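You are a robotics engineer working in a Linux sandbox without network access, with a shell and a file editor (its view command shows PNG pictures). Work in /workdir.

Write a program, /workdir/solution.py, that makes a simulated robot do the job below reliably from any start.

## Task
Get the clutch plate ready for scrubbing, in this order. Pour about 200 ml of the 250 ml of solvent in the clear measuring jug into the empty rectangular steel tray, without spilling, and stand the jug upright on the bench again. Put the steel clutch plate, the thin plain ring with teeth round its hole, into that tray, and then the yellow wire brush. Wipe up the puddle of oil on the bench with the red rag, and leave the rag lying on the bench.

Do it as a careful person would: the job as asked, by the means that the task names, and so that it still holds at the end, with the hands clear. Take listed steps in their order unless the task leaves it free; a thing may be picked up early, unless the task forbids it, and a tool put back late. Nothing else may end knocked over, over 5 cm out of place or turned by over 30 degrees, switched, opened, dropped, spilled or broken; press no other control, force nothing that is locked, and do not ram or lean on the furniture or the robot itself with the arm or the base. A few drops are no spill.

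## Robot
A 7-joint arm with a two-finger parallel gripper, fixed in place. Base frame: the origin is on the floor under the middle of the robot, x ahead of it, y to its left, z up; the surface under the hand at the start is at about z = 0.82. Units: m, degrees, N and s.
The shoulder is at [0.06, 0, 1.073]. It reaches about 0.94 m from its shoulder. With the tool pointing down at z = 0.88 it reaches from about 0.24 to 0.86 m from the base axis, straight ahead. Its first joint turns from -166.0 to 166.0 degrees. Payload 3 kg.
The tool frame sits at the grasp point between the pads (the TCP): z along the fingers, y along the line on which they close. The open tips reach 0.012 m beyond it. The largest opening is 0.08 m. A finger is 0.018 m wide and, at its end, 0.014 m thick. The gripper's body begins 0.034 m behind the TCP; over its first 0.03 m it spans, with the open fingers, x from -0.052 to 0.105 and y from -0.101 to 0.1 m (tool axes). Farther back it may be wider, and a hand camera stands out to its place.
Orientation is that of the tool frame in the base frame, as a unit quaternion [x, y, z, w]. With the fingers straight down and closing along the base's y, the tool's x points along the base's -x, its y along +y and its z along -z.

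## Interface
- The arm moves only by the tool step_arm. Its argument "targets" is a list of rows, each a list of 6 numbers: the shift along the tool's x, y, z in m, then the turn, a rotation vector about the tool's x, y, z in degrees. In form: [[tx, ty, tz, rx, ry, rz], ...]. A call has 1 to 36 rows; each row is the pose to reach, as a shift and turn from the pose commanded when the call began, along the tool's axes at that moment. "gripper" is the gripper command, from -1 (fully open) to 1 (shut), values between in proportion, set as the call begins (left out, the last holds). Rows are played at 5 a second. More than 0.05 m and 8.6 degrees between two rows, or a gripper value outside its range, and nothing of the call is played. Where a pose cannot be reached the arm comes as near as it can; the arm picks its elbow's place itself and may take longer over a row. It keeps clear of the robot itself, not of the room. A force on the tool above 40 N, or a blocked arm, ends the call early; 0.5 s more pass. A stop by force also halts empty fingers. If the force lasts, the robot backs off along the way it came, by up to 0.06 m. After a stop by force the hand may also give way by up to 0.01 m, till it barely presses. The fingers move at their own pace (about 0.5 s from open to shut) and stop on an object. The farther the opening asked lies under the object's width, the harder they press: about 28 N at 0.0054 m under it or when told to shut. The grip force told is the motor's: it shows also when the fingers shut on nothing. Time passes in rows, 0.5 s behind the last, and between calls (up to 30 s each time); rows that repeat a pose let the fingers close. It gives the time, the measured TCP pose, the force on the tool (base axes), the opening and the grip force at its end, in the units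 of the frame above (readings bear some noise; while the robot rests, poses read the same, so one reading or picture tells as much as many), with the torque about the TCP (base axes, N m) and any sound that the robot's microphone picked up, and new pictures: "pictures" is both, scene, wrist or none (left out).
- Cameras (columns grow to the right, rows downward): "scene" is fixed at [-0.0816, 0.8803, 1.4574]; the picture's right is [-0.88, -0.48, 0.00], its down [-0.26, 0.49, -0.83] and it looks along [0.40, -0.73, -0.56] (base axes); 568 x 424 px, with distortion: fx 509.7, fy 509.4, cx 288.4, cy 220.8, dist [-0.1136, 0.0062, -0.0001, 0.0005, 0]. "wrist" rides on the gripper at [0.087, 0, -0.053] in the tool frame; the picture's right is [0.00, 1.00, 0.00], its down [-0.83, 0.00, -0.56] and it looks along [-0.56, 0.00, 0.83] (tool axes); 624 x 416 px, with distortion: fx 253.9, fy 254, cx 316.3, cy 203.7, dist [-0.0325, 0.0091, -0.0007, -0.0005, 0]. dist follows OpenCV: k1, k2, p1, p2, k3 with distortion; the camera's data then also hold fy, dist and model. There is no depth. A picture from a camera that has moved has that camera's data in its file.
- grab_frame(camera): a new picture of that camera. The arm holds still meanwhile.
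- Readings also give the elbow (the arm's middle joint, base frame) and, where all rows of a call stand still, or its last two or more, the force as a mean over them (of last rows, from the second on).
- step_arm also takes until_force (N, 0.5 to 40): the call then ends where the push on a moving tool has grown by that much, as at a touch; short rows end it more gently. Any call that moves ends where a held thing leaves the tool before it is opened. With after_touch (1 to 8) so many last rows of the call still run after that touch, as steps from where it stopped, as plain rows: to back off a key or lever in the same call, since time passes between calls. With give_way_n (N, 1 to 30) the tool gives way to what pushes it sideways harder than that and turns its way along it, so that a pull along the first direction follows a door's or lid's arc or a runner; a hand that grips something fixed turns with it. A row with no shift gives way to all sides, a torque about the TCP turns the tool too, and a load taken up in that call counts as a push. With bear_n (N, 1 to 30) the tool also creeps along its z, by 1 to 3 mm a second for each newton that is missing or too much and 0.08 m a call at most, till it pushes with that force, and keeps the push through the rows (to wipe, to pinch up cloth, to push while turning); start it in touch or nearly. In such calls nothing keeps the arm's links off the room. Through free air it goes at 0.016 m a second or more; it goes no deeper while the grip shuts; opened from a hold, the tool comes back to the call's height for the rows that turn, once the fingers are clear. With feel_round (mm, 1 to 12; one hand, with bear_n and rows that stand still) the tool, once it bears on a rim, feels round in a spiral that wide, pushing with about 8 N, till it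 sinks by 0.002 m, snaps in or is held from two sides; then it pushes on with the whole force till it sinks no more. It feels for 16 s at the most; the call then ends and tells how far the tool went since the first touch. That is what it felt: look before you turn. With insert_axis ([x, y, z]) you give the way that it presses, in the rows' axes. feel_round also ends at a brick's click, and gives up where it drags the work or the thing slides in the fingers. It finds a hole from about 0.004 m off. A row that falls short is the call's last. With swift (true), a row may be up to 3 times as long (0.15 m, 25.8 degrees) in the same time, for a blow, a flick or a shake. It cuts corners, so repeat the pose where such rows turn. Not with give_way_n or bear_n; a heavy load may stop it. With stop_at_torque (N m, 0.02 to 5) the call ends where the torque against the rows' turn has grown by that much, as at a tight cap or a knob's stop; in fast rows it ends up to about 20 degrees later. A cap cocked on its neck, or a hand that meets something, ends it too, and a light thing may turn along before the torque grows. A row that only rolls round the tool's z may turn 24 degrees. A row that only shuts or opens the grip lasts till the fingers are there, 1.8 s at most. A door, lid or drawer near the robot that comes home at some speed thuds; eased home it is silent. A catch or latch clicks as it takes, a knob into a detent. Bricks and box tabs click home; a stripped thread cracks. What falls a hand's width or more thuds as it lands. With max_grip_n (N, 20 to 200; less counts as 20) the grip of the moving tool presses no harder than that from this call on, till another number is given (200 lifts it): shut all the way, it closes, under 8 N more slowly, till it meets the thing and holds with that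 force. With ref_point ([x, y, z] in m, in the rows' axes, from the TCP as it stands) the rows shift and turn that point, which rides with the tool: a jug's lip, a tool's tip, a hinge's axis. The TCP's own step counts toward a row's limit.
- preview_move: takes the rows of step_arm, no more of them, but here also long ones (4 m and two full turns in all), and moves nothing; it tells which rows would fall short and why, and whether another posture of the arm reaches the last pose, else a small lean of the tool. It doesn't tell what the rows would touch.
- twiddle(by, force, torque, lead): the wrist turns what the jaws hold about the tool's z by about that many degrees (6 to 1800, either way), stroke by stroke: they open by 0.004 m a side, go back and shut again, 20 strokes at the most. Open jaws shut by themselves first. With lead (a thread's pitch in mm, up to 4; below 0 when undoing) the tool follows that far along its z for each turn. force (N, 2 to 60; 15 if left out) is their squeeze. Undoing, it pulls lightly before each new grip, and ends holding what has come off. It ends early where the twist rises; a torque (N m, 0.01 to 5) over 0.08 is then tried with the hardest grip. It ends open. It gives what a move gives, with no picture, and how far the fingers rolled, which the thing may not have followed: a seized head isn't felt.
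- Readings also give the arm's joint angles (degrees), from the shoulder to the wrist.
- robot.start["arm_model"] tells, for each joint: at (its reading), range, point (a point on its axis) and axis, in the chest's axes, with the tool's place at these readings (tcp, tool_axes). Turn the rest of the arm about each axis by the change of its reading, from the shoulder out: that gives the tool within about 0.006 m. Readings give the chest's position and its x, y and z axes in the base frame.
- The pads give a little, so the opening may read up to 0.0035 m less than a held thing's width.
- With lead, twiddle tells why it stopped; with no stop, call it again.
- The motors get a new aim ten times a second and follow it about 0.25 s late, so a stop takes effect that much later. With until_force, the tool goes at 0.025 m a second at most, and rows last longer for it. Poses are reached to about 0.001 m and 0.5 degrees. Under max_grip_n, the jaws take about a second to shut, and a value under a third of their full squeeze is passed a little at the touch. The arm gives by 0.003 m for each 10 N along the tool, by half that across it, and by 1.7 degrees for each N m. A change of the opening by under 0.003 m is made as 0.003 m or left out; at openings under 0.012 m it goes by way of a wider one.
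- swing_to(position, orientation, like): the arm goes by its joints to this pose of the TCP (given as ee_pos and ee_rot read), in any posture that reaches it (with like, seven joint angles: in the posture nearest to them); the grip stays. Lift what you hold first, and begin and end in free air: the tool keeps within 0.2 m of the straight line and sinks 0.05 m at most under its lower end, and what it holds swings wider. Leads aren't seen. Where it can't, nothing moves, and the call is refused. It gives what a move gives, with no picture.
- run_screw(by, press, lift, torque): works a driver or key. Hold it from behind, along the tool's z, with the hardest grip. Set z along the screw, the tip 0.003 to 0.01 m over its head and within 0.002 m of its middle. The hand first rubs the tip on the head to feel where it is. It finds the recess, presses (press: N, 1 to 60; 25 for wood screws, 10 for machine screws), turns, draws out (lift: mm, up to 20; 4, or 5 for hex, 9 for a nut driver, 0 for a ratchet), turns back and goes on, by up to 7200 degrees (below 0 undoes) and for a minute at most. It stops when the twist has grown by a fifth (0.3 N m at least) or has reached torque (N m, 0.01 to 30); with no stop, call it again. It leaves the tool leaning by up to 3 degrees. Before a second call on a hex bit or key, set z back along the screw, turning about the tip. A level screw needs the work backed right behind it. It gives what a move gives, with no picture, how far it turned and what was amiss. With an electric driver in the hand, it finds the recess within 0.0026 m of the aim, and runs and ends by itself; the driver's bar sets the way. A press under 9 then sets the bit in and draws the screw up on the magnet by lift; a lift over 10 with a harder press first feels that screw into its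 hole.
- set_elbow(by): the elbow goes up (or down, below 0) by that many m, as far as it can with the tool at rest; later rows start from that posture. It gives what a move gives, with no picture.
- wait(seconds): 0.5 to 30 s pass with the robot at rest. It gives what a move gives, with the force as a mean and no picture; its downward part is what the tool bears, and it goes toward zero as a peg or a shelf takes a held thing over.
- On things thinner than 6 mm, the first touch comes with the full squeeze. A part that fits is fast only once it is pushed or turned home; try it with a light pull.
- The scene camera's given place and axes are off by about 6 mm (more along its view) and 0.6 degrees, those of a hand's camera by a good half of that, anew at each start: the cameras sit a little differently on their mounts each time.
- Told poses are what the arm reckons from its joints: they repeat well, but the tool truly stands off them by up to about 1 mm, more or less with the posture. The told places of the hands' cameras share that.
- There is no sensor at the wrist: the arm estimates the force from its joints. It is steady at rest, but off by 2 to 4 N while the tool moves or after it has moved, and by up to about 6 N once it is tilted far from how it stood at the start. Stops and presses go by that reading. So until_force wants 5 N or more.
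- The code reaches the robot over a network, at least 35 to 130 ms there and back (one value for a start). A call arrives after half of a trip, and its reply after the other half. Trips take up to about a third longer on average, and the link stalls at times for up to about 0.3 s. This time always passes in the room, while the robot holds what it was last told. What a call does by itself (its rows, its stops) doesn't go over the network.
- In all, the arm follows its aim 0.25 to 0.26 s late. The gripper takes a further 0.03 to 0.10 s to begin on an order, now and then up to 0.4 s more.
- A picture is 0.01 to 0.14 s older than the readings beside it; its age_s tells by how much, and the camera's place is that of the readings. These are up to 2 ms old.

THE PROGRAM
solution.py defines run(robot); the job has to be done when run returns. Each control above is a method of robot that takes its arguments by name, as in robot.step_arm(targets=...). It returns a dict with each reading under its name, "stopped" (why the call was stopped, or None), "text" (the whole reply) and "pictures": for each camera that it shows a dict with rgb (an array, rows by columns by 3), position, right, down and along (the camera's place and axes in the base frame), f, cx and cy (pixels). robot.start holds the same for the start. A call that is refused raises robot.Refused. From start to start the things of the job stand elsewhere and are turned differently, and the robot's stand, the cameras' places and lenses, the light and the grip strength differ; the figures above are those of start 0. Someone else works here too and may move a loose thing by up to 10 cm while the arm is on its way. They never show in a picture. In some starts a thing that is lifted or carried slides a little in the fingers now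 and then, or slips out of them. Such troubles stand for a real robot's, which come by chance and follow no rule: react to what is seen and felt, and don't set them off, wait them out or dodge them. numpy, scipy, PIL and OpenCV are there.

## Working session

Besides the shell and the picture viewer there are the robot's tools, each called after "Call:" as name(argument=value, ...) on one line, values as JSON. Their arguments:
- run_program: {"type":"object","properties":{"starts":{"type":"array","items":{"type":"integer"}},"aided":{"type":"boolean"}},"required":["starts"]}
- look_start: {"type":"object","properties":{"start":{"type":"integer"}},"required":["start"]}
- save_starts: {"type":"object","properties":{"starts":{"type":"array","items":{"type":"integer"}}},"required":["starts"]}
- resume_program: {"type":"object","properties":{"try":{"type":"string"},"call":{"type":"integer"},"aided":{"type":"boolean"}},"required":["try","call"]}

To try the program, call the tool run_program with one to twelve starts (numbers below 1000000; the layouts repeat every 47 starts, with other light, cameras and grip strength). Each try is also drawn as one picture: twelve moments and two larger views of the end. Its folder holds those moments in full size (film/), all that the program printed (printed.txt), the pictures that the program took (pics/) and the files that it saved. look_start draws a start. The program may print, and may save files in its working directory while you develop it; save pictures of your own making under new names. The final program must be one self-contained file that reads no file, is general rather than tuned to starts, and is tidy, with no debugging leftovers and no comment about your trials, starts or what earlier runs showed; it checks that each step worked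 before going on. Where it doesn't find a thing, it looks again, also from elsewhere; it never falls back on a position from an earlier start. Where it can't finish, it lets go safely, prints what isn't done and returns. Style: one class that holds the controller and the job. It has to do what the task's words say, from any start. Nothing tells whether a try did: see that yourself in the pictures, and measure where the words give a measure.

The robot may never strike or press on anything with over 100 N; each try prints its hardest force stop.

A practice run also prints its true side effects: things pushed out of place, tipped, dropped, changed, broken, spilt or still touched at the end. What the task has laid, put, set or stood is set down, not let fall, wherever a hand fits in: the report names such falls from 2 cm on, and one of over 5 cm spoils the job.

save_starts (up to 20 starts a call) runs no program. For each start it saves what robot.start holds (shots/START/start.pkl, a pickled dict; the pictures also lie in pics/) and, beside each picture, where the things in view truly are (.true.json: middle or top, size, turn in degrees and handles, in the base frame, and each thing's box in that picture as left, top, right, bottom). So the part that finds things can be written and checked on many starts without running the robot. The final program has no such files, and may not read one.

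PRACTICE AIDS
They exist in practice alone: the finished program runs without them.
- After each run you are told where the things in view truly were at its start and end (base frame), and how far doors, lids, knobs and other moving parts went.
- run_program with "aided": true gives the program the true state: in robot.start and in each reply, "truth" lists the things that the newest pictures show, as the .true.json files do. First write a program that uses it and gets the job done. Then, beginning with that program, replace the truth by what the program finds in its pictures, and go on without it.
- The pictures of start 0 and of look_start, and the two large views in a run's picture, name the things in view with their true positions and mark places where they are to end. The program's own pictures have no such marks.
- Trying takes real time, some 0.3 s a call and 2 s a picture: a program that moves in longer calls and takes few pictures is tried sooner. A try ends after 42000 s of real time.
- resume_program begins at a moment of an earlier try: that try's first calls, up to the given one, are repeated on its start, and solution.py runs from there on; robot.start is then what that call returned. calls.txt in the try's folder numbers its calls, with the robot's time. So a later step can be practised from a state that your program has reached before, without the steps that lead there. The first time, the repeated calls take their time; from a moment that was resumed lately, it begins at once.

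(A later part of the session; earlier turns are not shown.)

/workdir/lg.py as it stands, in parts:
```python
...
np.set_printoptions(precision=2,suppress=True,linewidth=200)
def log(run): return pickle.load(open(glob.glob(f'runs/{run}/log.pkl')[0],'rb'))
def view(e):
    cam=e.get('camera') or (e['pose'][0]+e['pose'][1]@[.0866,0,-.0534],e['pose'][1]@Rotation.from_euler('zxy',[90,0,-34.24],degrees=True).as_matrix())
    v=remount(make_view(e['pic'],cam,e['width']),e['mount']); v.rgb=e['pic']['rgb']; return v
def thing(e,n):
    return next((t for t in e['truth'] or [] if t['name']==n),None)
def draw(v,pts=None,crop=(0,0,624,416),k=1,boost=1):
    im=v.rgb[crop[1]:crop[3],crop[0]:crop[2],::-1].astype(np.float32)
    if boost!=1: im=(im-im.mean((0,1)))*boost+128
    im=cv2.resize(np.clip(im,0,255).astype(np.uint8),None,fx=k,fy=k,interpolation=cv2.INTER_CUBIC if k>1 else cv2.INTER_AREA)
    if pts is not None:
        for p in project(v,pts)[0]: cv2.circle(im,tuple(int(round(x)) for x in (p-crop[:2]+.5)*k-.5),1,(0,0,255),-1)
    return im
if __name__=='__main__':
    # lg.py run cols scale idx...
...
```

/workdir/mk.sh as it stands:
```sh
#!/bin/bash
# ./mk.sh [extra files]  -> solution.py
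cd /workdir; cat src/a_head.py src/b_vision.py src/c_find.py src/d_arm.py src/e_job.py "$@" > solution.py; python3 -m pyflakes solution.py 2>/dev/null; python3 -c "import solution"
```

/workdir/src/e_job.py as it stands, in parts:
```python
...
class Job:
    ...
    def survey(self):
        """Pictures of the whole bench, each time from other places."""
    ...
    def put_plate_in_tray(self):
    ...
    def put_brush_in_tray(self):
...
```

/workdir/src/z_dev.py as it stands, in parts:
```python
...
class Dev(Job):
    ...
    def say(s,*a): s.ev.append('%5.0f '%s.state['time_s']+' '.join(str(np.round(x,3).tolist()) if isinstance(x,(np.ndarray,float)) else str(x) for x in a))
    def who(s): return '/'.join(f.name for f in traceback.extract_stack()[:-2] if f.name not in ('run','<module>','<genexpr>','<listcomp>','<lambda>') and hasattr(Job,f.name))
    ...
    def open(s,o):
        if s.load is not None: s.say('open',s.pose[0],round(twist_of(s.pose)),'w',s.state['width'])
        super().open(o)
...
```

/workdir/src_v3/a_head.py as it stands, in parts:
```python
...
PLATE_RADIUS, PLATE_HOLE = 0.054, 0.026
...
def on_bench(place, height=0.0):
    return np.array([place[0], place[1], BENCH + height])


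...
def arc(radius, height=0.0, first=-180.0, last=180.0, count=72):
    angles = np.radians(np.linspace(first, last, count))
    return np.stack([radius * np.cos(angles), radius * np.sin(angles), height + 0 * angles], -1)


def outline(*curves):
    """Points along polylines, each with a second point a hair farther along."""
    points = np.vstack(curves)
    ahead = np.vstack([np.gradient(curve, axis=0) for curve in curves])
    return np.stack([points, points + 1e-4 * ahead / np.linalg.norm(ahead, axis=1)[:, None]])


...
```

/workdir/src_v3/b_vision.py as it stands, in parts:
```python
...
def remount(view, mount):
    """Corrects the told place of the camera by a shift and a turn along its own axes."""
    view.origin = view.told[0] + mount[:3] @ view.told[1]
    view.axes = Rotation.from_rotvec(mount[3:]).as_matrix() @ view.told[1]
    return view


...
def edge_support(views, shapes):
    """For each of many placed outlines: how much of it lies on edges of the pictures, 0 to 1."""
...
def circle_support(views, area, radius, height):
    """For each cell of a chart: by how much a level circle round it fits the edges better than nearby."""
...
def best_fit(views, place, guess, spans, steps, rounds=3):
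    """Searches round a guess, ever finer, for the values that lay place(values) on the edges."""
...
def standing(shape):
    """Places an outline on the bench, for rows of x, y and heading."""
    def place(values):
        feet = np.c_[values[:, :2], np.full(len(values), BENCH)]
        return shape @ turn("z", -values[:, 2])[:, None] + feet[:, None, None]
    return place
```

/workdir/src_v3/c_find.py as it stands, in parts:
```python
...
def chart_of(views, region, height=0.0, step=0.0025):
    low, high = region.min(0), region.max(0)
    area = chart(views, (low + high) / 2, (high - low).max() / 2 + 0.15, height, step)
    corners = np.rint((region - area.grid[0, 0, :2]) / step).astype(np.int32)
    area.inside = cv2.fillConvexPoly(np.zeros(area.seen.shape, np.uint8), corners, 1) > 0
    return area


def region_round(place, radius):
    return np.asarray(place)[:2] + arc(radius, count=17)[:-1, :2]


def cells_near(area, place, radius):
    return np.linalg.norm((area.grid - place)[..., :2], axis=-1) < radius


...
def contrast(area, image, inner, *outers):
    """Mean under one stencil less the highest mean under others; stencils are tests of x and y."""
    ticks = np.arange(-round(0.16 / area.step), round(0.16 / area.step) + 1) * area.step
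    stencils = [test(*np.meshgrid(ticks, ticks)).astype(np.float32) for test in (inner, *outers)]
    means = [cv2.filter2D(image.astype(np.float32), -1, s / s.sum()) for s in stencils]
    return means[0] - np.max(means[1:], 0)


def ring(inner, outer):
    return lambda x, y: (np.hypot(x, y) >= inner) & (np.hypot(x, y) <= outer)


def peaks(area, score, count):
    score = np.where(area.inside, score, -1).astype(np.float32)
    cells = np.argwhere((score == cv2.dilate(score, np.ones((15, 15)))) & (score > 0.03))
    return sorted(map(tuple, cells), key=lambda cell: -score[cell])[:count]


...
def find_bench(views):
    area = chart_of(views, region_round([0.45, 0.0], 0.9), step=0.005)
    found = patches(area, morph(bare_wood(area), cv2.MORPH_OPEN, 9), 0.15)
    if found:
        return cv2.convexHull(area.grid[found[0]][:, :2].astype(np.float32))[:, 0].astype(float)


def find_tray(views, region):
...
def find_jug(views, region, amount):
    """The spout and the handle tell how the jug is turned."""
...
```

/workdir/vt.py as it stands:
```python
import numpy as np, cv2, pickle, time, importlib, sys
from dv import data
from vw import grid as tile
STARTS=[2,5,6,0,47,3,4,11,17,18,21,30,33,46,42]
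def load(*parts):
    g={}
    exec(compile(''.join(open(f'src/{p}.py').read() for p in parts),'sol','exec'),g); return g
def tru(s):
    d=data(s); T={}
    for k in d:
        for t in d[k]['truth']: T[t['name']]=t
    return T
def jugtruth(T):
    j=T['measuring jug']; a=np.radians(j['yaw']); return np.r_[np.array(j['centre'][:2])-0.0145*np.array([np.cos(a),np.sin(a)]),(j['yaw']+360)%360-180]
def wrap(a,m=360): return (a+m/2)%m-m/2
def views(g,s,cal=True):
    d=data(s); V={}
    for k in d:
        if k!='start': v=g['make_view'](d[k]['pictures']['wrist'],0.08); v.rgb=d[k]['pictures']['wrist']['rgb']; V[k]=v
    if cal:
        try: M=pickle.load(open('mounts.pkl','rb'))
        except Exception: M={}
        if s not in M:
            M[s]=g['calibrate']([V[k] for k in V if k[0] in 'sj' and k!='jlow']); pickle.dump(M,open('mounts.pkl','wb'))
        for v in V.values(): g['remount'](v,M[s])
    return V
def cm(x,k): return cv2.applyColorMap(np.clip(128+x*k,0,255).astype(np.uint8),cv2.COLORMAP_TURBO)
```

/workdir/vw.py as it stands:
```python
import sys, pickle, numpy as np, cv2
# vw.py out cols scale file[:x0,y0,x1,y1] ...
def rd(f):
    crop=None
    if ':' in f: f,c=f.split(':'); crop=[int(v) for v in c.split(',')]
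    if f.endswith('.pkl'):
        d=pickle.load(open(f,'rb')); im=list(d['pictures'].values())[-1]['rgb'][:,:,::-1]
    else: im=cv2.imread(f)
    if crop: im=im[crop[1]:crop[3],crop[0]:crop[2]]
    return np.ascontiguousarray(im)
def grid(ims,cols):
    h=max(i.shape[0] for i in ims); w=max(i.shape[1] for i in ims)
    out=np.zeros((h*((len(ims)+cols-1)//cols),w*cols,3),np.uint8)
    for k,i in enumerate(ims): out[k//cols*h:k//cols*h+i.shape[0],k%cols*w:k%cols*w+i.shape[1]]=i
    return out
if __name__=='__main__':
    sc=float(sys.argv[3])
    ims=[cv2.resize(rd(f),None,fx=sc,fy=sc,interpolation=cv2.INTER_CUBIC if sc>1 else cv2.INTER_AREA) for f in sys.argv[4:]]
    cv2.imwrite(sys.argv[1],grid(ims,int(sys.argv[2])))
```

```bash
cd /workdir && cat > tmp/x5.py <<'E'
class X(Dev):
    # forced release along the slant on the first attempt of each thing, to test recovery
    def lower_into_tray(s,kind,hold):
        s.force=kind.name not in s.did; s.did.add(kind.name); s.kind=kind; return super().lower_into_tray(kind,hold)
    def move(s,*c,**k):
        if getattr(s,'force',False) and len(c)==3 and s.who().endswith('lower_into_tray/move') or getattr(s,'force',False) and len(c)==3 and s.who().endswith('lower_into_tray'):
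            s.force=False; f=s.fr; mid=(c[0][0]*(1-f)+c[1][0]*f,c[0][1]); super().move(c[0],mid); s.open(s.kind.opening); s.say('FORCED',f); s.state=s.robot.wait(seconds=1); return False
        return super().move(*c,**k)
    def look(s):
        v=super().look(); s.say('   ',[(t['name'][:7],t['centre'],t['tilt']) for t in s.log[-1]['truth'] if 'plate' in t['name'] or 'brush' in t['name']]); return v
    def run(s):
        s.did=set(); s.survey(); s.tray=find_tray(s.views,s.bench); s.jug=find_jug(s.views,s.bench,250) or SimpleNamespace(place=np.array([0,2,.82]),yaw=0)
        s.fr=(0.2,0.33,0.44)[int(abs(s.jug.place[0])*1e5)%3]; print('fraction',s.fr)
        try: s.put_plate_in_tray(); s.put_brush_in_tray(); print('ok')
        except RuntimeError as e: print('FAILED',e)
Dev=X
E
./mk.sh src/z_dev.py tmp/x5.py
```

```text
(no output)
```

Call:
run_program(starts=[0,5,6,9,40,46], aided=true)

```text
start 0: the program ran to its end; ended at 179 s after 154 calls; force stops 0; side effects: none; picture: runs/025_start0/film.png
truly, at the start (base frame, m): measuring jug middle [0.179, 0.419, 0.892], turned -11.0 degrees; wash tray middle [0.587, 0.29, 0.847], turned 135.0 degrees; workbench top top [0.593, 0.338, 0.82], turned -45.0 degrees; steel clutch plate middle [0.653, -0.045, 0.821], turned -7.0 degrees; yellow wire brush middle [0.303, 0.163, 0.826], turned -91.0 degrees; red rag middle [0.806, 0.142, 0.823], its own corners [[0.833, -0.022, 0.821], [0.963, 0.157, 0.821], [0.778, 0.302, 0.821], [0.642, 0.122, 0.821]], 99% lying open; friction disc middle [0.38, 0.508, 0.828], turned 71.0 degrees; friction disc middle [0.378, 0.51, 0.825], turned 58.0 degrees; friction disc middle [0.377, 0.511, 0.822], turned 45.0 degrees
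truly, at the end (base frame, m): measuring jug middle [0.179, 0.419, 0.892], turned -11.0 degrees; wash tray middle [0.587, 0.29, 0.847], turned 135.0 degrees; workbench top top [0.593, 0.338, 0.82], turned -45.0 degrees; steel clutch plate middle [0.5, 0.202, 0.85], turned 20.0 degrees; yellow wire brush middle [0.303, 0.163, 0.826], turned -91.0 degrees; red rag middle [0.806, 0.142, 0.823], its own corners [[0.833, -0.022, 0.821], [0.963, 0.157, 0.821], [0.778, 0.302, 0.821], [0.642, 0.122, 0.821]], 99% lying open
truly, parts that move: right workbench drawer slides from 0 (shut) to 545 (open) mm: 0 at the start, 0 to 0 on the way, 0 at the end
fraction 0.44
FAILED the plate is not to be seen

start 5: the program ran to its end; ended at 161 s after 143 calls; force stops 0; side effects: steel clutch plate was let fall 3 cm into its place; picture: runs/025_start5/film.png
truly, at the start (base frame, m): measuring jug middle [0.365, 0.367, 0.892], turned -8.0 degrees; wash tray middle [0.799, 0.29, 0.847], turned 135.0 degrees; workbench top top [0.805, 0.338, 0.82], turned -45.0 degrees; steel clutch plate middle [0.837, 0.018, 0.821], turned -61.0 degrees; yellow wire brush middle [0.572, 0.112, 0.826], turned -175.0 degrees; red rag middle [1.018, 0.142, 0.823], its own corners [[1.045, -0.022, 0.821], [1.175, 0.157, 0.821], [0.99, 0.302, 0.821], [0.854, 0.122, 0.821]], 99% lying open
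truly, at the end (base frame, m): measuring jug middle [0.365, 0.367, 0.892], turned -8.0 degrees; wash tray middle [0.799, 0.29, 0.847], turned 135.0 degrees; workbench top top [0.805, 0.338, 0.82], turned -45.0 degrees; steel clutch plate middle [0.74, 0.17, 0.821], turned 32.0 degrees; yellow wire brush middle [0.572, 0.112, 0.826], turned -175.0 degrees; red rag middle [1.018, 0.142, 0.823], its own corners [[1.045, -0.022, 0.821], [1.175, 0.157, 0.821], [0.99, 0.302, 0.821], [0.854, 0.122, 0.821]], 99% lying open
truly, parts that move: right workbench drawer slides from 0 (shut) to 545 (open) mm: 0 at the start, 0 to 0 on the way, 0 at the end
fraction 0.33
FAILED the plate is not to be seen

start 6: the program ran to its end; ended at 342 s after 261 calls; force stops 4, the hardest at 40 N; side effects: clutch hub was pushed out of place; steel clutch plate was let fall 4 cm into its place; picture: runs/025_start6/film.png
truly, at the start (base frame, m): measuring jug middle [0.39, 0.198, 0.892], turned 145.0 degrees; wash tray middle [0.573, -0.167, 0.847], turned -3.0 degrees; workbench top top [0.658, -0.23, 0.82], turned -90.0 degrees; steel clutch plate middle [0.427, -0.487, 0.821], turned 36.0 degrees; yellow wire brush middle [0.293, -0.199, 0.826], turned -94.0 degrees; red rag middle [0.67, -0.52, 0.823], its own corners [[0.574, -0.654, 0.821], [0.791, -0.62, 0.821], [0.764, -0.386, 0.821], [0.54, -0.417, 0.821]], 99% lying open
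truly, at the end (base frame, m): measuring jug middle [0.39, 0.198, 0.892], turned 145.0 degrees; wash tray middle [0.573, -0.167, 0.847], turned -3.0 degrees; yellow wire brush middle [0.293, -0.199, 0.826], turned -94.0 degrees; red rag middle [0.67, -0.52, 0.823], its own corners [[0.574, -0.654, 0.821], [0.791, -0.62, 0.821], [0.764, -0.386, 0.821], [0.54, -0.417, 0.821]], 99% lying open; clutch hub middle [0.739, -0.065, 0.837], turned 1.0 degrees; clutch basket middle [0.788, 0.055, 0.84], turned 0.0 degrees; clutch bolt middle [0.889, -0.075, 0.828], turned -12.0 degrees; clutch bolt middle [0.889, -0.105, 0.828], turned 8.0 degrees; bolt dish middle [0.908, -0.09, 0.834], turned 0.0 degrees; clutch bolt middle [0.925, -0.075, 0.828], turned -2.0 degrees; friction disc middle [0.628, 0.041, 0.828], turned 26.0 degrees; friction disc middle [0.628, 0.043, 0.825], turned 13.0 degrees; friction disc middle [0.628, 0.045, 0.822], turned 0.0 degrees; degreaser spray middle [0.958, 0.08, 0.932], turned -90.0 degrees; degreaser spray trigger middle [0.958, 0.111, 1.0], turned to -0.0 degrees (shut 0.0, open 20.0); sanding block middle [0.918, 0.22, 0.835], turned 80.0 degrees
truly, parts that move: degreaser spray trigger turns from 0 (shut) to 20 (open) degrees: -0 at the start, -0 to -0 on the way, -0 at the end
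fraction 0.33
FAILED the plate did not get into the tray

start 9: the program ran to its end; ended at 221 s after 163 calls; force stops 0; side effects: none; picture: runs/025_start9/film.png
truly, at the start (base frame, m): measuring jug middle [0.21, 0.334, 0.892], turned -96.0 degrees; wash tray middle [0.622, 0.254, 0.847], turned 135.0 degrees; workbench top top [0.628, 0.303, 0.82], turned -45.0 degrees; steel clutch plate middle [0.785, -0.136, 0.821], turned 41.0 degrees; yellow wire brush middle [0.46, -0.004, 0.826], turned -41.0 degrees; red rag middle [0.842, 0.106, 0.823], its own corners [[0.868, -0.057, 0.821], [0.998, 0.121, 0.821], [0.813, 0.267, 0.821], [0.677, 0.087, 0.821]], 99% lying open
truly, at the end (base frame, m): measuring jug middle [0.21, 0.334, 0.892], turned -96.0 degrees; wash tray middle [0.623, 0.255, 0.847], turned 135.0 degrees; workbench top top [0.628, 0.303, 0.82], turned -45.0 degrees; steel clutch plate middle [0.621, 0.258, 0.825], turned 47.0 degrees; yellow wire brush middle [0.627, 0.258, 0.833], turned -45.0 degrees; red rag middle [0.842, 0.106, 0.823], its own corners [[0.868, -0.057, 0.821], [0.998, 0.121, 0.821], [0.813, 0.267, 0.821], [0.677, 0.087, 0.821]], 99% lying open; clutch hub middle [0.706, 0.38, 0.837], turned 45.0 degrees; oil dish middle [0.847, 0.324, 0.838], turned 45.0 degrees; friction disc middle [0.415, 0.473, 0.828], turned 71.0 degrees; friction disc middle [0.414, 0.474, 0.825], turned 58.0 degrees; clutch spring middle [0.825, 0.452, 0.835], turned 45.0 degrees; friction disc middle [0.412, 0.476, 0.822], turned 45.0 degrees; clutch spring middle [0.777, 0.5, 0.835], turned 45.0 degrees; clutch spring middle [0.806, 0.482, 0.835], turned 45.0 degrees; clutch spring middle [0.854, 0.434,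 0.835], turned 45.0 degrees; clutch bolt middle [0.703, 0.554, 0.828], turned 53.0 degrees
fraction 0.33
ok

start 40: the program ran to its end; ended at 175 s after 136 calls; force stops 0; side effects: wire brush was dropped, not set down; yellow wire brush was let fall 7 cm into its place; picture: runs/025_start40/film.png
truly, at the start (base frame, m): measuring jug middle [0.383, 0.279, 0.892], turned 168.0 degrees; wash tray middle [0.728, 0.29, 0.847], turned 135.0 degrees; workbench top top [0.734, 0.338, 0.82], turned -45.0 degrees; steel clutch plate middle [0.725, -0.038, 0.821], turned 116.0 degrees; yellow wire brush middle [0.552, 0.08, 0.826], turned -51.0 degrees; red rag middle [0.948, 0.142, 0.823], its own corners [[0.975, -0.021, 0.821], [1.104, 0.157, 0.821], [0.919, 0.302, 0.821], [0.783, 0.122, 0.821]], 99% lying open
truly, at the end (base frame, m): measuring jug middle [0.383, 0.279, 0.892], turned 168.0 degrees; wash tray middle [0.729, 0.29, 0.847], turned 135.0 degrees; workbench top top [0.734, 0.338, 0.82], turned -45.0 degrees; steel clutch plate middle [0.721, 0.284, 0.825], turned 141.0 degrees; yellow wire brush middle [0.663, 0.222, 0.827], turned -44.0 degrees; red rag middle [0.948, 0.142, 0.823], its own corners [[0.975, -0.021, 0.821], [1.104, 0.157, 0.821], [0.919, 0.302, 0.821], [0.783, 0.122, 0.821]], 99% lying open; clutch hub middle [0.812, 0.416, 0.837], turned 45.0 degrees; friction disc middle [0.521, 0.508, 0.828], turned 71.0 degrees; friction disc middle [0.52, 0.51, 0.825], turned 58.0 degrees; friction disc middle [0.518, 0.511, 0.822], turned 45.0 degrees; oil dish middle [0.953, 0.359, 0.838], turned 45.0 degrees
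fraction 0.2
FAILED the brush is out of reach

start 46: the program ran to its end; ended at 200 s after 152 calls; force stops 0; side effects: none; picture: runs/025_start46/film.png
truly, at the start (base frame, m): measuring jug middle [0.351, 0.57, 0.892], turned -133.0 degrees; wash tray middle [0.728, 0.29, 0.847], turned 135.0 degrees; workbench top top [0.734, 0.338, 0.82], turned -45.0 degrees; steel clutch plate middle [0.817, -0.016, 0.821], turned 177.0 degrees; yellow wire brush middle [0.374, 0.253, 0.826], turned -12.0 degrees; red rag middle [0.948, 0.142, 0.823], its own corners [[0.975, -0.021, 0.821], [1.104, 0.157, 0.821], [0.919, 0.302, 0.821], [0.783, 0.122, 0.821]], 99% lying open
truly, at the end (base frame, m): measuring jug middle [0.351, 0.57, 0.892], turned -133.0 degrees; wash tray middle [0.728, 0.29, 0.847], turned 135.0 degrees; workbench top top [0.734, 0.338, 0.82], turned -45.0 degrees; steel clutch plate middle [0.724, 0.289, 0.825], turned -117.0 degrees; yellow wire brush middle [0.729, 0.286, 0.832], turned -45.0 degrees; red rag middle [0.948, 0.142, 0.823], its own corners [[0.975, -0.021, 0.821], [1.104, 0.157, 0.821], [0.919, 0.302, 0.821], [0.783, 0.122, 0.821]], 99% lying open; clutch hub middle [0.812, 0.416, 0.837], turned 45.0 degrees; oil dish middle [0.953, 0.359, 0.838], turned 45.0 degrees; friction disc middle [0.521, 0.508, 0.828], turned 71.0 degrees; friction disc middle [0.52, 0.51, 0.825], turned 58.0 degrees; clutch spring middle [0.931, 0.488, 0.835], turned 45.0 degrees; friction disc middle [0.518, 0.511, 0.822], turned 45.0 degrees; clutch spring middle [0.882, 0.536, 0.835], turned 45.0 degrees; clutch spring middle [0.912, 0.518, 0.835], turned 45.0 degrees; clutch spring middle [0.96, 0.47, 0.835],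 turned 45.0 degrees; clutch bolt middle [0.787, 0.611, 0.828], turned 33.0 degrees
fraction 0.33
ok
```

```bash
cd /workdir && for s in 0 5 6 40; do echo == $s; sed -n '/FORCED/,$p' runs/025_start$s/events.txt | sed 's#put_[a-z]*_in_tray/put_in_tray/##' | awk '{k=$0; sub(/^ *[0-9]+ /,"",k); if (k!=p && !(k ~ /^ *\[\(/ && k==q)) print; if (k ~ /^ *\[\(/) q=k; p=k}' | cut -c1-170 | head -34; done; grep -h slant runs/025_start*/events.txt
```

```text
== 0
   57 FORCED 0.44
   66 look 7 is_in_tray/inspect/look
   66     [('steel c', [0.5, 0.202, 0.85], 33), ('yellow ', [0.303, 0.163, 0.826], 5)]
   72 look 8 is_in_tray/inspect/look
   77 look 9 locate/inspect/look
   83 look 10 locate/inspect/look
   90 look 11 locate/inspect/look
   96 look 12 locate/survey/look
  100 look 13 locate/survey/look
  105 look 14 locate/survey/look
  108 look 15 locate/survey/look
  113 look 16 locate/survey/look
  120 look 17 locate/search/survey/look
  123 look 18 locate/search/survey/look
  127 look 19 locate/search/survey/look
  132 look 20 locate/search/survey/look
  135 look 21 locate/search/survey/look
  141 look 22 locate/search/survey/look
  144 look 23 locate/search/survey/look
  148 look 24 locate/search/survey/look
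  151 look 25 locate/search/survey/look
  156 look 26 locate/search/survey/look
  162 look 27 locate/search/survey/look
  166 look 28 locate/search/survey/look
  171 look 29 locate/search/survey/look
  174 look 30 locate/search/survey/look
  179 look 31 locate/search/survey/look
== 5
== 6
   76 FORCED 0.33
   87 look 9 is_in_tray/inspect/look
   87     [('steel c', [0.565, -0.286, 0.851], 34), ('yellow ', [0.293, -0.199, 0.826], 5)]
   92 look 10 is_in_tray/inspect/look
   97 look 11 locate/inspect/look
  102 look 12 locate/inspect/look
  109 look 13 locate/inspect/look
  115 look 14 locate/survey/look
  119 look 15 locate/survey/look
  123 look 16 locate/survey/look
  127 look 17 locate/survey/look
  131 look 18 locate/survey/look
  140 look 19 locate/inspect/look
  148 look 20 pick_up/look
  148     [('steel c', [0.565, -0.286, 0.851], 34), ('yellow ', [0.293, -0.199, 0.826], 5), ('clutch ', [0.984, -0.29, 0.832], 0)]
  151   move-fail pick_up/move [0.803, -0.246, 0.866] [0.803, -0.245, 0.85] w 0.046 stopped in row 4: the force on the tool passed its limit at 40 N (the 
  163 look 21 locate/inspect/look
  163     [('steel c', [0.565, -0.286, 0.851], 34), ('yellow ', [0.293, -0.199, 0.826], 5)]
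  172 look 22 pick_up/look
  172     [('steel c', [0.565, -0.286, 0.851], 34), ('yellow ', [0.293, -0.199, 0.826], 5), ('clutch ', [0.984, -0.29, 0.832], 0)]
  175   move-fail pick_up/move [0.804, -0.244, 0.866] [0.803, -0.244, 0.85] w 0.047 
  177   move-fail move [0.802, -0.244, 0.934] [0.804, -0.244, 0.95] w 0.046 
  187 look 23 locate/inspect/look
  187     [('steel c', [0.565, -0.286, 0.851], 34), ('yellow ', [0.293, -0.199, 0.826], 5)]
  200 shut slide_into_the_open/slide [0.81, -0.209, 0.904] 180 w 0.0 25.0 j3 15.5
  223 look 24 locate/inspect/look
  232 look 25 pick_up/look
  235   move-fail pick_up/move [0.774, -0.042, 0.866] [0.771, -0.043, 0.85] w 0.046 
  237   move-fail move [0.771, -0.044, 0.934] [0.774, -0.042, 0.95] w 0.046 
  247 look 26 locate/inspect/look
  255 look 27 pick_up/look
  258   move-fail pick_up/move [0.772, -0.044, 0.867] [0.771, -0.042, 0.85] w 0.046 stopped in row 4: the force on the tool passed its limit at 40 N (the 
  270 look 28 locate/inspect/look
  275 look 29 locate/inspect/look
== 40
   54 FORCED 0.2
   64 look 7 locate/inspect/look
   64     [('steel c', [0.625, 0.189, 0.821], 0), ('yellow ', [0.552, 0.08, 0.826], 5)]
   70 shut slide_into_the_open/slide [0.64, 0.15, 0.905] 30 w 0.0 19.6 j3 0.7
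   92 look 8 locate/inspect/look
   92     [('steel c', [0.746, -0.012, 0.821], 0), ('yellow ', [0.552, 0.08, 0.826], 5)]
   99 look 9 pick_up/look
  106 shut pick_up [0.707, -0.002, 0.832] 75 w 0.029 38.3 j3 1.5
  108   slant 15 [0.572, 0.184, 0.862] [0.576, 0.188, 0.925] [0.685, 0.297, 0.884] [0.685, 0.297, 0.843] 50
  116 open [0.685, 0.297, 0.842] 50 w 0.029
  126 look 10 is_in_tray/inspect/look
  126     [('steel c', [0.721, 0.284, 0.825], 0), ('yellow ', [0.552, 0.08, 0.826], 5)]
  130 look 11 locate/inspect/look
  137 look 12 pick_up/look
  144 shut pick_up [0.554, 0.077, 0.835] 121 w 0.014 38.2 j3 -0.5
  146   slant 15 [0.614, 0.177, 0.864] [0.618, 0.181, 0.925] [0.727, 0.29, 0.884] [0.727, 0.29, 0.843] 111
  150 open [0.64, 0.202, 0.916] 116 w 0.014
  151 FORCED 0.2
  163 look 13 is_in_tray/inspect/look
  163     [('steel c', [0.721, 0.284, 0.825], 0), ('yellow ', [0.663, 0.222, 0.827], 90)]
  170 look 14 is_in_tray/inspect/look
  175 look 15 locate/inspect/look
   50   slant 15 [0.434, 0.187, 0.862] [0.438, 0.191, 0.924] [0.547, 0.3, 0.883] [0.547, 0.3, 0.843] 44
   48   slant 15 [0.572, 0.184, 0.862] [0.576, 0.187, 0.925] [0.685, 0.297, 0.884] [0.685, 0.297, 0.843] 50
  108   slant 15 [0.572, 0.184, 0.862] [0.576, 0.188, 0.925] [0.685, 0.297, 0.884] [0.685, 0.297, 0.843] 50
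  146   slant 15 [0.614, 0.177, 0.864] [0.618, 0.181, 0.925] [0.727, 0.29, 0.884] [0.727, 0.29, 0.843] 111
   46   slant 15 [0.574, 0.186, 0.862] [0.578, 0.19, 0.926] [0.687, 0.299, 0.885] [0.687, 0.299, 0.843] 50
   70   slant 15 [0.574, 0.187, 0.863] [0.578, 0.191, 0.926] [0.687, 0.3, 0.884] [0.687, 0.3, 0.843] 50
  109   slant 15 [0.601, 0.234, 0.864] [0.606, 0.236, 0.923] [0.746, 0.301, 0.882] [0.746, 0.301, 0.843] 91
  180   slant 15 [0.619, 0.182, 0.872] [0.623, 0.185, 0.931] [0.732, 0.295, 0.889] [0.732, 0.295, 0.848] 111
   50   slant 15 [0.645, 0.185, 0.862] [0.649, 0.189, 0.924] [0.758, 0.298, 0.883] [0.758, 0.298, 0.843] 52
   50   slant 8 [0.645, 0.185, 0.862] [0.646, 0.186, 0.911] [0.758, 0.298, 0.889] [0.758, 0.298, 0.843] 52
   67   slant 15 [0.531, -0.303, 0.863] [0.532, -0.298, 0.914] [0.539, -0.143, 0.872] [0.539, -0.143, 0.843] 74
   47   slant 15 [0.542, 0.12, 0.864] [0.546, 0.124, 0.918] [0.655, 0.233, 0.877] [0.655, 0.233, 0.843] 39
  110   slant 15 [0.471, 0.153, 0.863] [0.475, 0.157, 0.926] [0.584, 0.266, 0.884] [0.584, 0.266, 0.843] 48
  145   slant 15 [0.51, 0.143, 0.864] [0.514, 0.146, 0.925] [0.624, 0.255, 0.883] [0.624, 0.255, 0.843] 110
  195   slant 15 [0.508, 0.141, 0.868] [0.512, 0.145, 0.929] [0.622, 0.253, 0.888] [0.622, 0.253, 0.844] 110
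```

```bash
cd /workdir && for d in runs/023*; do echo $d; cat $d/printed.txt; done; for d in runs/022*; do echo $d; cut -c1-200 $d/printed.txt; done
```

```text
runs/023_start13
still ok(29.8) ok(29.8) ok(30.0) ok(28.6)
pitch20 LATE(28.4) MISS(0.0) LIFT(28.4) MISS(0.0)
roll+ ok(28.8) LATE(28.8) LATE(28.6) MISS(0.0)
roll- MISS(0.0) ok(28.8) MISS(0.0) MISS(0.0)
flip ok(29.4) ok(29.2) ok(28.8) ok(29.2)
pitch5 MISS(0.0) LIFT(28.4) MISS(0.0) ok(28.6)
brush LOST -9.4/4 -9.6/6 LOST -8.5/6 LOST -6.1/92 -7.7/91
runs/023_start23
still ok(28.9) ok(29.1) ok(28.9) ok(28.9)
pitch20 MISS(0.0) ok(28.1) MISS(0.0) ok(28.1)
roll+ MISS(0.0) MISS(0.0) MISS(8.0) MISS(0.0)
roll- LIFT(29.1) LIFT(28.9) LIFT(29.6) MISS(0.0)
flip ok(28.7) ok(28.9) ok(28.9) ok(28.9)
pitch5 ok(28.9) MISS(0.0) MISS(2.1) MISS(0.0)
brush -8.2/6 -9.4/6 -9.0/6 -10.1/5 -9.4/5 -8.6/5 -8.6/5 -9.1/5
runs/023_start24
still ok(29.1) ok(29.1) LATE(29.4) ok(29.1)
pitch20 MISS(0.0) MISS(0.0) ok(28.3) ok(28.0)
roll+ ok(29.1) MISS(0.0) MISS(0.0) LATE(28.6)
roll- MISS(0.0) LIFT(29.7) LATE(29.1) MISS(0.0)
flip LATE(28.6) LATE(30.0) ok(28.6) LATE(28.6)
pitch5 ok(29.4) MISS(0.0) MISS(0.0) MISS(0.0)
brush -9.1/6 -9.9/3 -8.5/5 -10.5/6 -9.1/3 -9.9/3 -9.6/5 -8.8/5
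runs/023_start25
still ok(29.1) ok(29.0) ok(28.9) ok(29.2)
pitch20 MISS(0.0) MISS(0.0) ok(28.1) MISS(0.0)
roll+ MISS(0.0) MISS(0.0) MISS(0.0) ok(29.2)
roll- MISS(8.4) LIFT(28.8) MISS(0.0) LIFT(29.0)
flip ok(29.8) ok(28.5) ok(29.7) ok(28.4)
pitch5 MISS(0.0) MISS(0.0) MISS(0.0) ok(27.4)
brush -10.5/4 LOST -8.5/5 -8.6/5 -10.3/4 -8.0/5 -9.7/5 LOST
runs/022_start12
plain ok(0.1,0.0,28.7) LIFT(0.3,0.3,28.3) ok(0.2,0.2,28.6) ok(0.4,0.4,29.8) ok(0.3,0.3,28.7)
bear8 ok(0.5,0.2,29.6) ok(0.2,0.2,29.5) ok(0.4,0.4,30.0) ok(0.2,0.2,28.7) ok(0.6,0.3,28.7)
bear20 ok(0.5,0.3,28.9) ok(0.6,0.4,30.2) ok(0.4,0.4,35.7) ok(0.1,0.2,38.0) ok(0.4,0.2,28.7)
up.4 ok(0.5,0.4,28.7) ok(0.2,0.3,28.7) ok(0.3,0.3,28.5) ok(0.3,0.3,28.5) LIFT(0.3,0.3,28.9)
bear8soft ok(0.3,0.1,30.3) ok(0.4,0.2,28.9) ok(0.5,0.3,28.9) ok(0.3,0.1,28.9) ok(0.3,0.2,28.9)
runs/022_start13
plain LATE(1.2,1.2,30.0) ok(1.5,1.5,28.6) ok(1.2,1.2,28.6) ok(1.3,1.3,29.6) ok(1.3,1.3,28.8)
bear8 LATE(1.5,1.2,28.8) ok(1.2,1.2,29.4) ok(1.3,1.2,28.8) LATE(1.5,1.4,28.8) ok(1.4,1.4,29.8)
bear20 LATE(1.4,1.2,28.8) ok(1.4,1.2,29.8) LATE(1.4,1.3,28.8) ok(1.4,1.3,28.8) ok(1.2,1.6,42.0)
up.4 ok(1.6,1.6,28.6) ok(1.4,1.3,28.6) LIFT(1.4,1.4,28.8) LATE(1.4,1.4,28.8) ok(1.3,1.3,28.6)
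bear8soft ok(1.3,1.3,28.8) LATE(1.3,1.4,28.8) LATE(1.2,1.0,30.0) ok(1.4,1.1,29.8) ok(1.4,1.1,28.8)
runs/022_start14
plain ok(0.4,0.3,29.7) ok(0.4,0.4,29.0) ok(0.2,0.2,29.7) ok(0.5,0.3,29.2) ok(0.2,0.1,29.7)
bear8 ok(0.4,0.2,29.2) ok(0.1,0.3,29.2) ok(0.1,0.2,29.2) ok(0.1,0.1,29.2) ok(0.4,0.2,29.2)
bear20 ok(0.2,0.1,39.3) ok(0.4,0.3,36.6) ok(0.2,0.1,35.7) ok(0.3,0.4,39.6) ok(0.3,0.4,38.4)
up.4 ok(0.2,0.2,29.2) ok(0.4,0.3,29.7) ok(0.2,0.1,29.4) ok(0.4,0.3,29.7) ok(0.3,0.3,29.4)
bear8soft ok(0.2,0.4,29.2) ok(0.4,0.3,29.7) LIFT(0.2,0.2,29.4) ok(0.3,0.1,29.4) ok(0.3,0.1,29.7)
runs/022_start23
plain LIFT(0.9,0.7,28.7) ok(0.4,0.4,28.9) LIFT(1.0,1.0,28.5) ok(0.6,0.6,29.5) ok(0.8,0.8,29.1)
bear8 ok(0.7,0.7,30.0) ok(0.5,0.6,29.6) ok(0.6,0.6,28.9) ok(0.8,0.8,29.8) ok(0.6,0.7,29.5)
bear20 ok(0.7,0.5,32.7) LIFT(0.5,0.6,29.5) ok(0.6,0.8,32.9) ok(0.8,0.4,29.6) ok(0.5,0.8,40.9)
up.4 ok(0.7,0.6,28.9) LIFT(0.9,0.9,29.1) ok(0.8,0.8,29.3) ok(0.6,0.6,29.5) ok(0.6,0.6,29.1)
bear8soft ok(0.6,0.6,29.1) LATE(0.8,0.6,29.5) LIFT(0.6,0.6,29.6) ok(0.8,0.6,29.6) LIFT(0.6,0.6,30.0)
runs/022_start24
plain ok(0.4,0.4,29.4) LATE(0.4,0.4,29.1) ok(0.6,0.7,29.4) ok(0.3,0.3,28.8) ok(0.2,0.3,29.1)
bear8 LATE(0.4,0.5,28.8) ok(0.5,0.4,29.4) ok(0.3,0.4,29.4) ok(0.5,0.2,29.4) LATE(0.6,0.1,29.4)
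bear20 LIFT(0.3,0.3,29.4) LATE(0.4,0.2,29.4) ok(0.4,0.3,29.4) ok(0.4,0.3,29.4) ok(0.4,0.3,29.4)
up.4 ok(0.5,0.5,29.4) ok(0.3,0.3,29.1) LATE(0.4,0.4,29.4) ok(0.3,0.3,29.1) ok(0.3,0.2,29.4)
bear8soft LATE(0.6,0.3,29.7) ok(0.5,0.5,29.4) ok(0.5,0.5,29.7) ok(0.5,0.3,29.7) LIFT(0.4,0.4,29.1)
runs/022_start25
plain ok(0.4,0.4,29.1) LATE(0.2,0.2,29.1) ok(0.2,0.2,28.9) ok(0.4,0.4,29.1) ok(0.1,0.1,29.4)
bear8 LATE(0.3,0.3,29.0) ok(0.4,0.3,40.4) ok(0.3,0.2,29.5) LATE(0.3,0.2,29.1) ok(0.3,0.2,29.1)
bear20 ok(0.2,0.4,34.4) ok(0.2,0.4,33.4) ok(0.3,0.4,33.4) ok(0.2,0.6,32.6) ok(0.1,0.1,29.4)
up.4 LATE(0.1,0.1,29.3) ok(0.2,0.2,29.1) ok(0.4,0.4,28.5) ok(0.2,0.2,29.2) ok(0.2,0.2,29.3)
bear8soft ok(0.2,0.3,29.4) ok(0.1,0.0,29.7) ok(0.4,0.2,29.5) LATE(0.1,0.0,29.8) LATE(0.3,0.2,29.8)
```

```bash
cd /workdir && python3 - <<'E'
from lg import *
ims=[]
for r,idx in (('025_start0',(7,9,10)),('025_start6',(9,19,20)),('025_start5',(7,9,10)),('025_start40',(13,14,15))):
    L=log(r)
    for i in idx: ims.append(draw(view(L[i]),k=.7))
cv2.imwrite('tmp/a.png',tile(ims,3))
E
cat runs/025_start5/events.txt | sed -n 8,30p | cut -c1-200
```

```text
   18     [('steel c', [0.837, 0.018, 0.821], 0), ('yellow ', [0.572, 0.112, 0.826], 5)]
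   22 look 4 survey/look
   22     [('steel c', [0.837, 0.018, 0.821], 0), ('yellow ', [0.572, 0.112, 0.826], 5)]
   36 look 5 put_plate_in_tray/put_in_tray/locate/inspect/look
   36     [('steel c', [0.837, 0.018, 0.821], 0), ('yellow ', [0.572, 0.112, 0.826], 5)]
   40 look 6 put_plate_in_tray/put_in_tray/pick_up/look
   40     [('steel c', [0.837, 0.018, 0.821], 0), ('yellow ', [0.572, 0.112, 0.826], 5)]
   48 shut put_plate_in_tray/put_in_tray/pick_up [0.81, 0.046, 0.832] 41 w 0.03 32.8 j3 13.0
   50   slant 15 [0.645, 0.185, 0.862] [0.649, 0.189, 0.924] [0.758, 0.298, 0.883] [0.758, 0.298, 0.843] 52
   50   short put_plate_in_tray/put_in_tray/lower_into_tray/lower_into_tray [0.758, 0.298, 0.843] 52 [-5.8, 51.4, 13.4, 72.4, -12.4, 57.6, -35.6]
   50   slant 8 [0.645, 0.185, 0.862] [0.646, 0.186, 0.911] [0.758, 0.298, 0.889] [0.758, 0.298, 0.843] 52
   53   move-fail put_plate_in_tray/put_in_tray/lower_into_tray/lower_into_tray/travel/move [0.659, 0.176, 0.866] [0.645, 0.185, 0.862] w 0.0 stopped in row 10: the held thing left the tool; the comma
   53 open [0.659, 0.176, 0.866] 56 w 0.0
   62 look 7 put_plate_in_tray/put_in_tray/locate/inspect/look
   62     [('steel c', [0.74, 0.17, 0.821], 0), ('yellow ', [0.572, 0.112, 0.826], 5)]
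   68 look 8 put_plate_in_tray/put_in_tray/locate/inspect/look
   68     [('steel c', [0.74, 0.17, 0.821], 0), ('yellow ', [0.572, 0.112, 0.826], 5)]
   75 look 9 put_plate_in_tray/put_in_tray/locate/inspect/look
   75     [('steel c', [0.74, 0.17, 0.821], 0), ('yellow ', [0.572, 0.112, 0.826], 5)]
   82 look 10 put_plate_in_tray/put_in_tray/locate/survey/look
   82     [('steel c', [0.74, 0.17, 0.821], 0), ('yellow ', [0.572, 0.112, 0.826], 5)]
   86 look 11 put_plate_in_tray/put_in_tray/locate/survey/look
   86     [('steel c', [0.74, 0.17, 0.821], 0), ('yellow ', [0.572, 0.112, 0.826], 5)]
```

View /workdir/tmp/a.png

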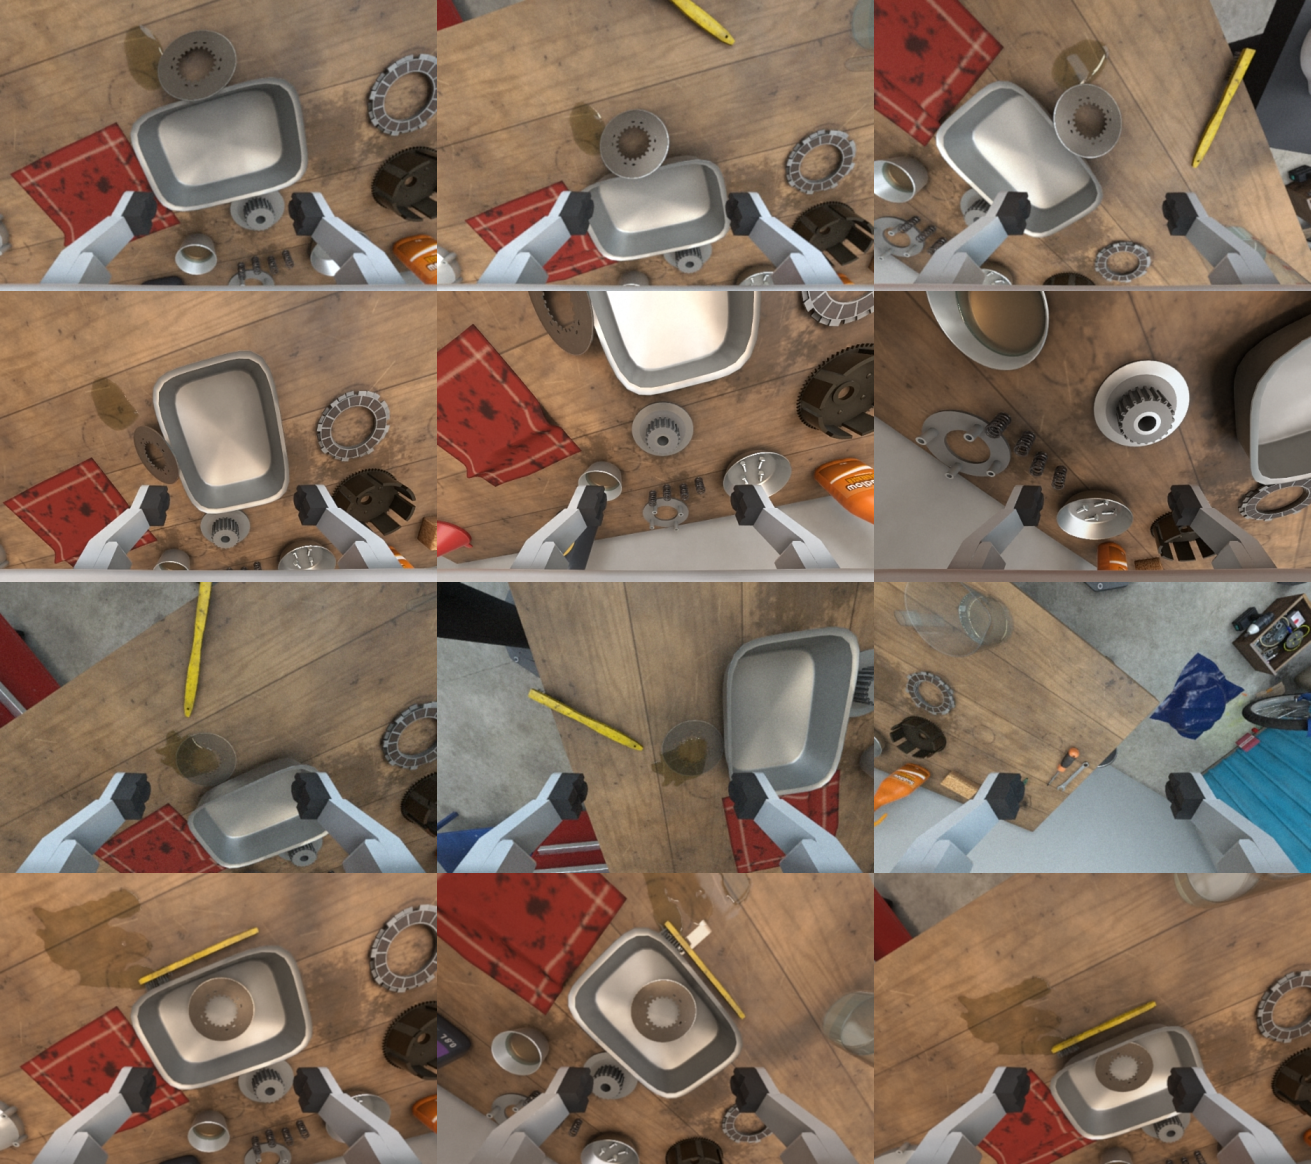

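```bash
cd /workdir && cat > t28.py <<'E'
from lg import *
def cands(views, region, height=0.002):
    area = chart_of(views, region, height, 0.002)
    odd = np.clip(np.maximum(area.grey / 0.2, -area.light / 0.4), -0.5, 1.0)
    cs=circle_support(views, area, PLATE_RADIUS, height); co=contrast(area, odd, ring(0.032, 0.05), ring(0, 0.02), ring(0.058, 0.066))
    score=cs+0.3*co
    edge = standing(outline(arc(PLATE_RADIUS, height)))
    face = standing(outline(arc(0.038, height, count=36), arc(0.046, height, count=36),*np.stack([arc(0.04, height), arc(0.046, height)], 1)))
    out=[]
    for cell in peaks(area, score, 4):
        fit, support = best_fit(views, edge, [*area.grid[cell][:2], 0], [0.004, 0.004, 0], [0.001, 0.001, 1], 2)
        f=edge_support(views, face(fit[None]))[0]
        near=cells_near(area,on_bench(fit),.018)
        out.append((fit[:2],support,f,cs[cell],co[cell],support-f+score[cell],area.grey[near].mean()))
    return sorted(out,key=lambda o:-o[5])
if __name__=='__main__':
  for r,idx in (('025_start5',(7,8,9,range(10,15))),('025_start6',(11,range(14,19),19,20,21,22,23,24)),('025_start40',(7,8)),('025_start0',(9,10,11))):
    L=log(r)
    for i in idx:
        ii=list(i) if isinstance(i,range) else [i]
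        vs=[view(L[k]) for k in ii]; t=thing(L[ii[len(ii)//2]],'steel clutch plate') or t
        reg=find_bench(vs) if len(ii)>1 else region_round(L[ii[0]]['pose'][0] if r!='025_start6' or ii[0]<19 else [.77,-.23],.22)
        print(r,i,t['centre'],t['tilt'])
        for c in cands(vs,reg)[:2]: print('    %s sup %.2f face %.2f cs %.2f co %.2f total %.2f grey %.2f'%(np.round(c[0],3).tolist(),*c[1:]))
E
python3 t28.py
```

```text
025_start5 7 [0.74, 0.17, 0.821] 0
    [0.74, 0.169] sup 0.64 face 0.15 cs 0.31 co -0.06 total 0.78 grey -0.00
    [0.833, 0.122] sup 0.50 face 0.17 cs 0.16 co -0.10 total 0.47 grey -0.04
025_start5 8 [0.74, 0.17, 0.821] 0
    [0.741, 0.171] sup 0.72 face 0.16 cs 0.36 co -0.14 total 0.88 grey -0.00
    [0.478, 0.043] sup 0.41 face 0.17 cs 0.13 co -0.02 total 0.37 grey 0.43
025_start5 9 [0.74, 0.17, 0.821] 0
    [0.739, 0.17] sup 0.65 face 0.14 cs 0.31 co -0.01 total 0.82 grey 0.00
    [0.743, 0.327] sup 0.37 face 0.10 cs 0.12 co 0.00 total 0.39 grey 0.31
025_start5 range(10, 15) [0.74, 0.17, 0.821] 0
    [0.913, 0.63] sup 0.72 face 0.12 cs 0.19 co -0.02 total 0.78 grey 0.26
    [0.741, 0.169] sup 0.62 face 0.17 cs 0.22 co -0.06 total 0.66 grey 0.00
025_start6 11 [0.565, -0.286, 0.851] 34
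    [0.468, -0.308] sup 0.40 face 0.13 cs 0.13 co 0.03 total 0.40 grey 0.04
    [0.509, -0.198] sup 0.39 face 0.13 cs 0.12 co 0.00 total 0.39 grey 0.38
025_start6 range(14, 19) [0.565, -0.286, 0.851] 34
    [0.773, -0.23] sup 0.83 face 0.16 cs 0.25 co -0.00 total 0.91 grey 0.39
    [0.985, -0.287] sup 0.74 face 0.20 cs 0.19 co 0.09 total 0.75 grey -0.05
025_start6 19 [0.565, -0.286, 0.851] 34
    [0.772, -0.23] sup 0.84 face 0.10 cs 0.42 co 0.00 total 1.15 grey 0.43
    [0.985, -0.289] sup 0.70 face 0.14 cs 0.16 co 0.28 total 0.81 grey -0.03
025_start6 20 [0.565, -0.286, 0.851] 34
    [0.768, -0.225] sup 0.88 face 0.12 cs 0.49 co 0.00 total 1.25 grey 0.40
    [0.842, -0.381] sup 0.66 face 0.12 cs 0.25 co 0.30 total 0.88 grey 0.00
025_start6 21 [0.565, -0.286, 0.851] 34
    [0.772, -0.23] sup 0.83 face 0.11 cs 0.43 co 0.00 total 1.15 grey 0.42
    [0.853, -0.379] sup 0.53 face 0.21 cs 0.14 co 0.20 total 0.52 grey 0.03
025_start6 22 [0.565, -0.286, 0.851] 34
    [0.768, -0.225] sup 0.89 face 0.12 cs 0.50 co 0.00 total 1.27 grey 0.40
    [0.842, -0.381] sup 0.68 face 0.14 cs 0.24 co 0.36 total 0.89 grey 0.00
025_start6 23 [0.565, -0.286, 0.851] 34
    [0.772, -0.23] sup 0.83 face 0.11 cs 0.43 co 0.00 total 1.15 grey 0.42
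    [0.86, -0.406] sup 0.55 face 0.21 cs 0.17 co 0.13 total 0.55 grey 0.18
025_start6 24 [0.565, -0.286, 0.851] 34
    [0.744, -0.065] sup 0.85 face 0.16 cs 0.44 co 0.00 total 1.13 grey 0.27
    [0.904, -0.083] sup 0.51 face 0.18 cs 0.15 co -0.00 total 0.48 grey 0.39
025_start40 7 [0.625, 0.189, 0.821] 0
    [0.624, 0.189] sup 0.79 face 0.12 cs 0.39 co 0.18 total 1.11 grey 0.04
    [0.383, 0.291] sup 0.66 face 0.13 cs 0.28 co -0.25 total 0.74 grey 0.40
025_start40 8 [0.746, -0.012, 0.821] 0
    [0.745, -0.012] sup 0.79 face 0.18 cs 0.40 co 0.59 total 1.18 grey -0.03
    [0.851, 0.13] sup 0.52 face 0.32 cs 0.17 co 0.18 total 0.41 grey 0.00
025_start0 9 [0.5, 0.202, 0.85] 33
    [0.503, 0.21] sup 0.48 face 0.12 cs 0.18 co 0.00 total 0.54 grey 0.04
    [0.526, 0.208] sup 0.48 face 0.13 cs 0.18 co 0.00 total 0.53 grey 0.07
025_start0 10 [0.5, 0.202, 0.85] 33
    [0.504, 0.208] sup 0.54 face 0.11 cs 0.22 co 0.06 total 0.67 grey 0.04
    [0.604, 0.244] sup 0.35 face 0.09 cs 0.13 co 0.00 total 0.39 grey 0.32
025_start0 11 [0.5, 0.202, 0.85] 33
    [0.658, 0.192] sup 0.51 face 0.15 cs 0.13 co -0.01 total 0.49 grey 0.41
    [0.593, 0.386] sup 0.36 face 0.11 cs 0.14 co 0.00 total 0.39 grey 0.37
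```

```bash
cd /workdir && cat > t29.py <<'E'
from lg import *
from multiprocessing import Pool
import glob
def cands(views, region, height=0.002):
    area = chart_of(views, region, height, 0.002)
    odd = np.clip(np.maximum(area.grey / 0.2, -area.light / 0.4), -0.5, 1.0)
    cs=circle_support(views, area, PLATE_RADIUS, height); co=contrast(area, odd, ring(0.032, 0.05), ring(0, 0.02), ring(0.058, 0.066))
    score=cs+0.3*co
    edge = standing(outline(arc(PLATE_RADIUS, height)))
    face = standing(outline(arc(0.038, height, count=36), arc(0.046, height, count=36),*np.stack([arc(0.04, height), arc(0.046, height)], 1)))
    out=[]
    for cell in peaks(area, score, 8):
        fit, support = best_fit(views, edge, [*area.grid[cell][:2], 0], [0.004, 0.004, 0], [0.001, 0.001, 1], 2)
        f=edge_support(views, face(fit[None]))[0]
        near=cells_near(area,on_bench(fit),.018)
        E=lambda *c: edge_support(views, standing(outline(*c))(fit[None]))[0]
        prof=[E(arc(r,height)) for r in np.arange(.008,.066,.002)]
        out.append(dict(p=fit[:2],sup=support,face=f,cs=cs[cell],co=co[cell],grey=area.grey[near].mean(),prof=prof,light=area.light[near].mean()))
    return out
def work(d):
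    L=pickle.load(open(d+'/log.pkl','rb')); out=[]; sets=[]; cur=[]
    for i,e in enumerate(L):
        if 'survey' in e['tag'] and 'wipe' not in e['tag']:
            cur.append(i)
            if len(cur)==5: sets.append(cur); cur=[]
        elif 'put_plate' in e['tag'] and 'is_in_tray' not in e['tag']: sets.append([i])
    for ii in sets[:9]:
        ts=[thing(L[k],'steel clutch plate') for k in ii]; t=next((t for t in ts if t),None)
        vs=[view(L[k]) for k in ii]
        if len(ii)>1:
            for v in vs: remount(v,L[min(ii[-1]+1,len(L)-1)]['mount'])
        reg=find_bench(vs) if len(ii)>1 else region_round(L[ii[0]]['pose'][0],.3)
        if reg is None: continue
        for c in cands(vs,reg):
            c.update(run=d[5:],ii=ii,dist=np.linalg.norm(c['p']-t['centre'][:2]) if t else 1,z=t['centre'][2] if t else 0,tilt=t['tilt'] if t else 0); out.append(c)
    return out
if __name__=='__main__':
    ds=[d for r in ('019','020','024','025') for d in glob.glob(f'runs/{r}_*')]
    R=sum(Pool(8).map(work,ds),[]); pickle.dump(R,open('tmp/plate.pkl','wb')); print(len(R))
E
nproc; time OMP_NUM_THREADS=1 python3 t29.py
```

```text
2
1264
real	1m21.409s
user	2m29.756s
sys	0m8.625s
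```

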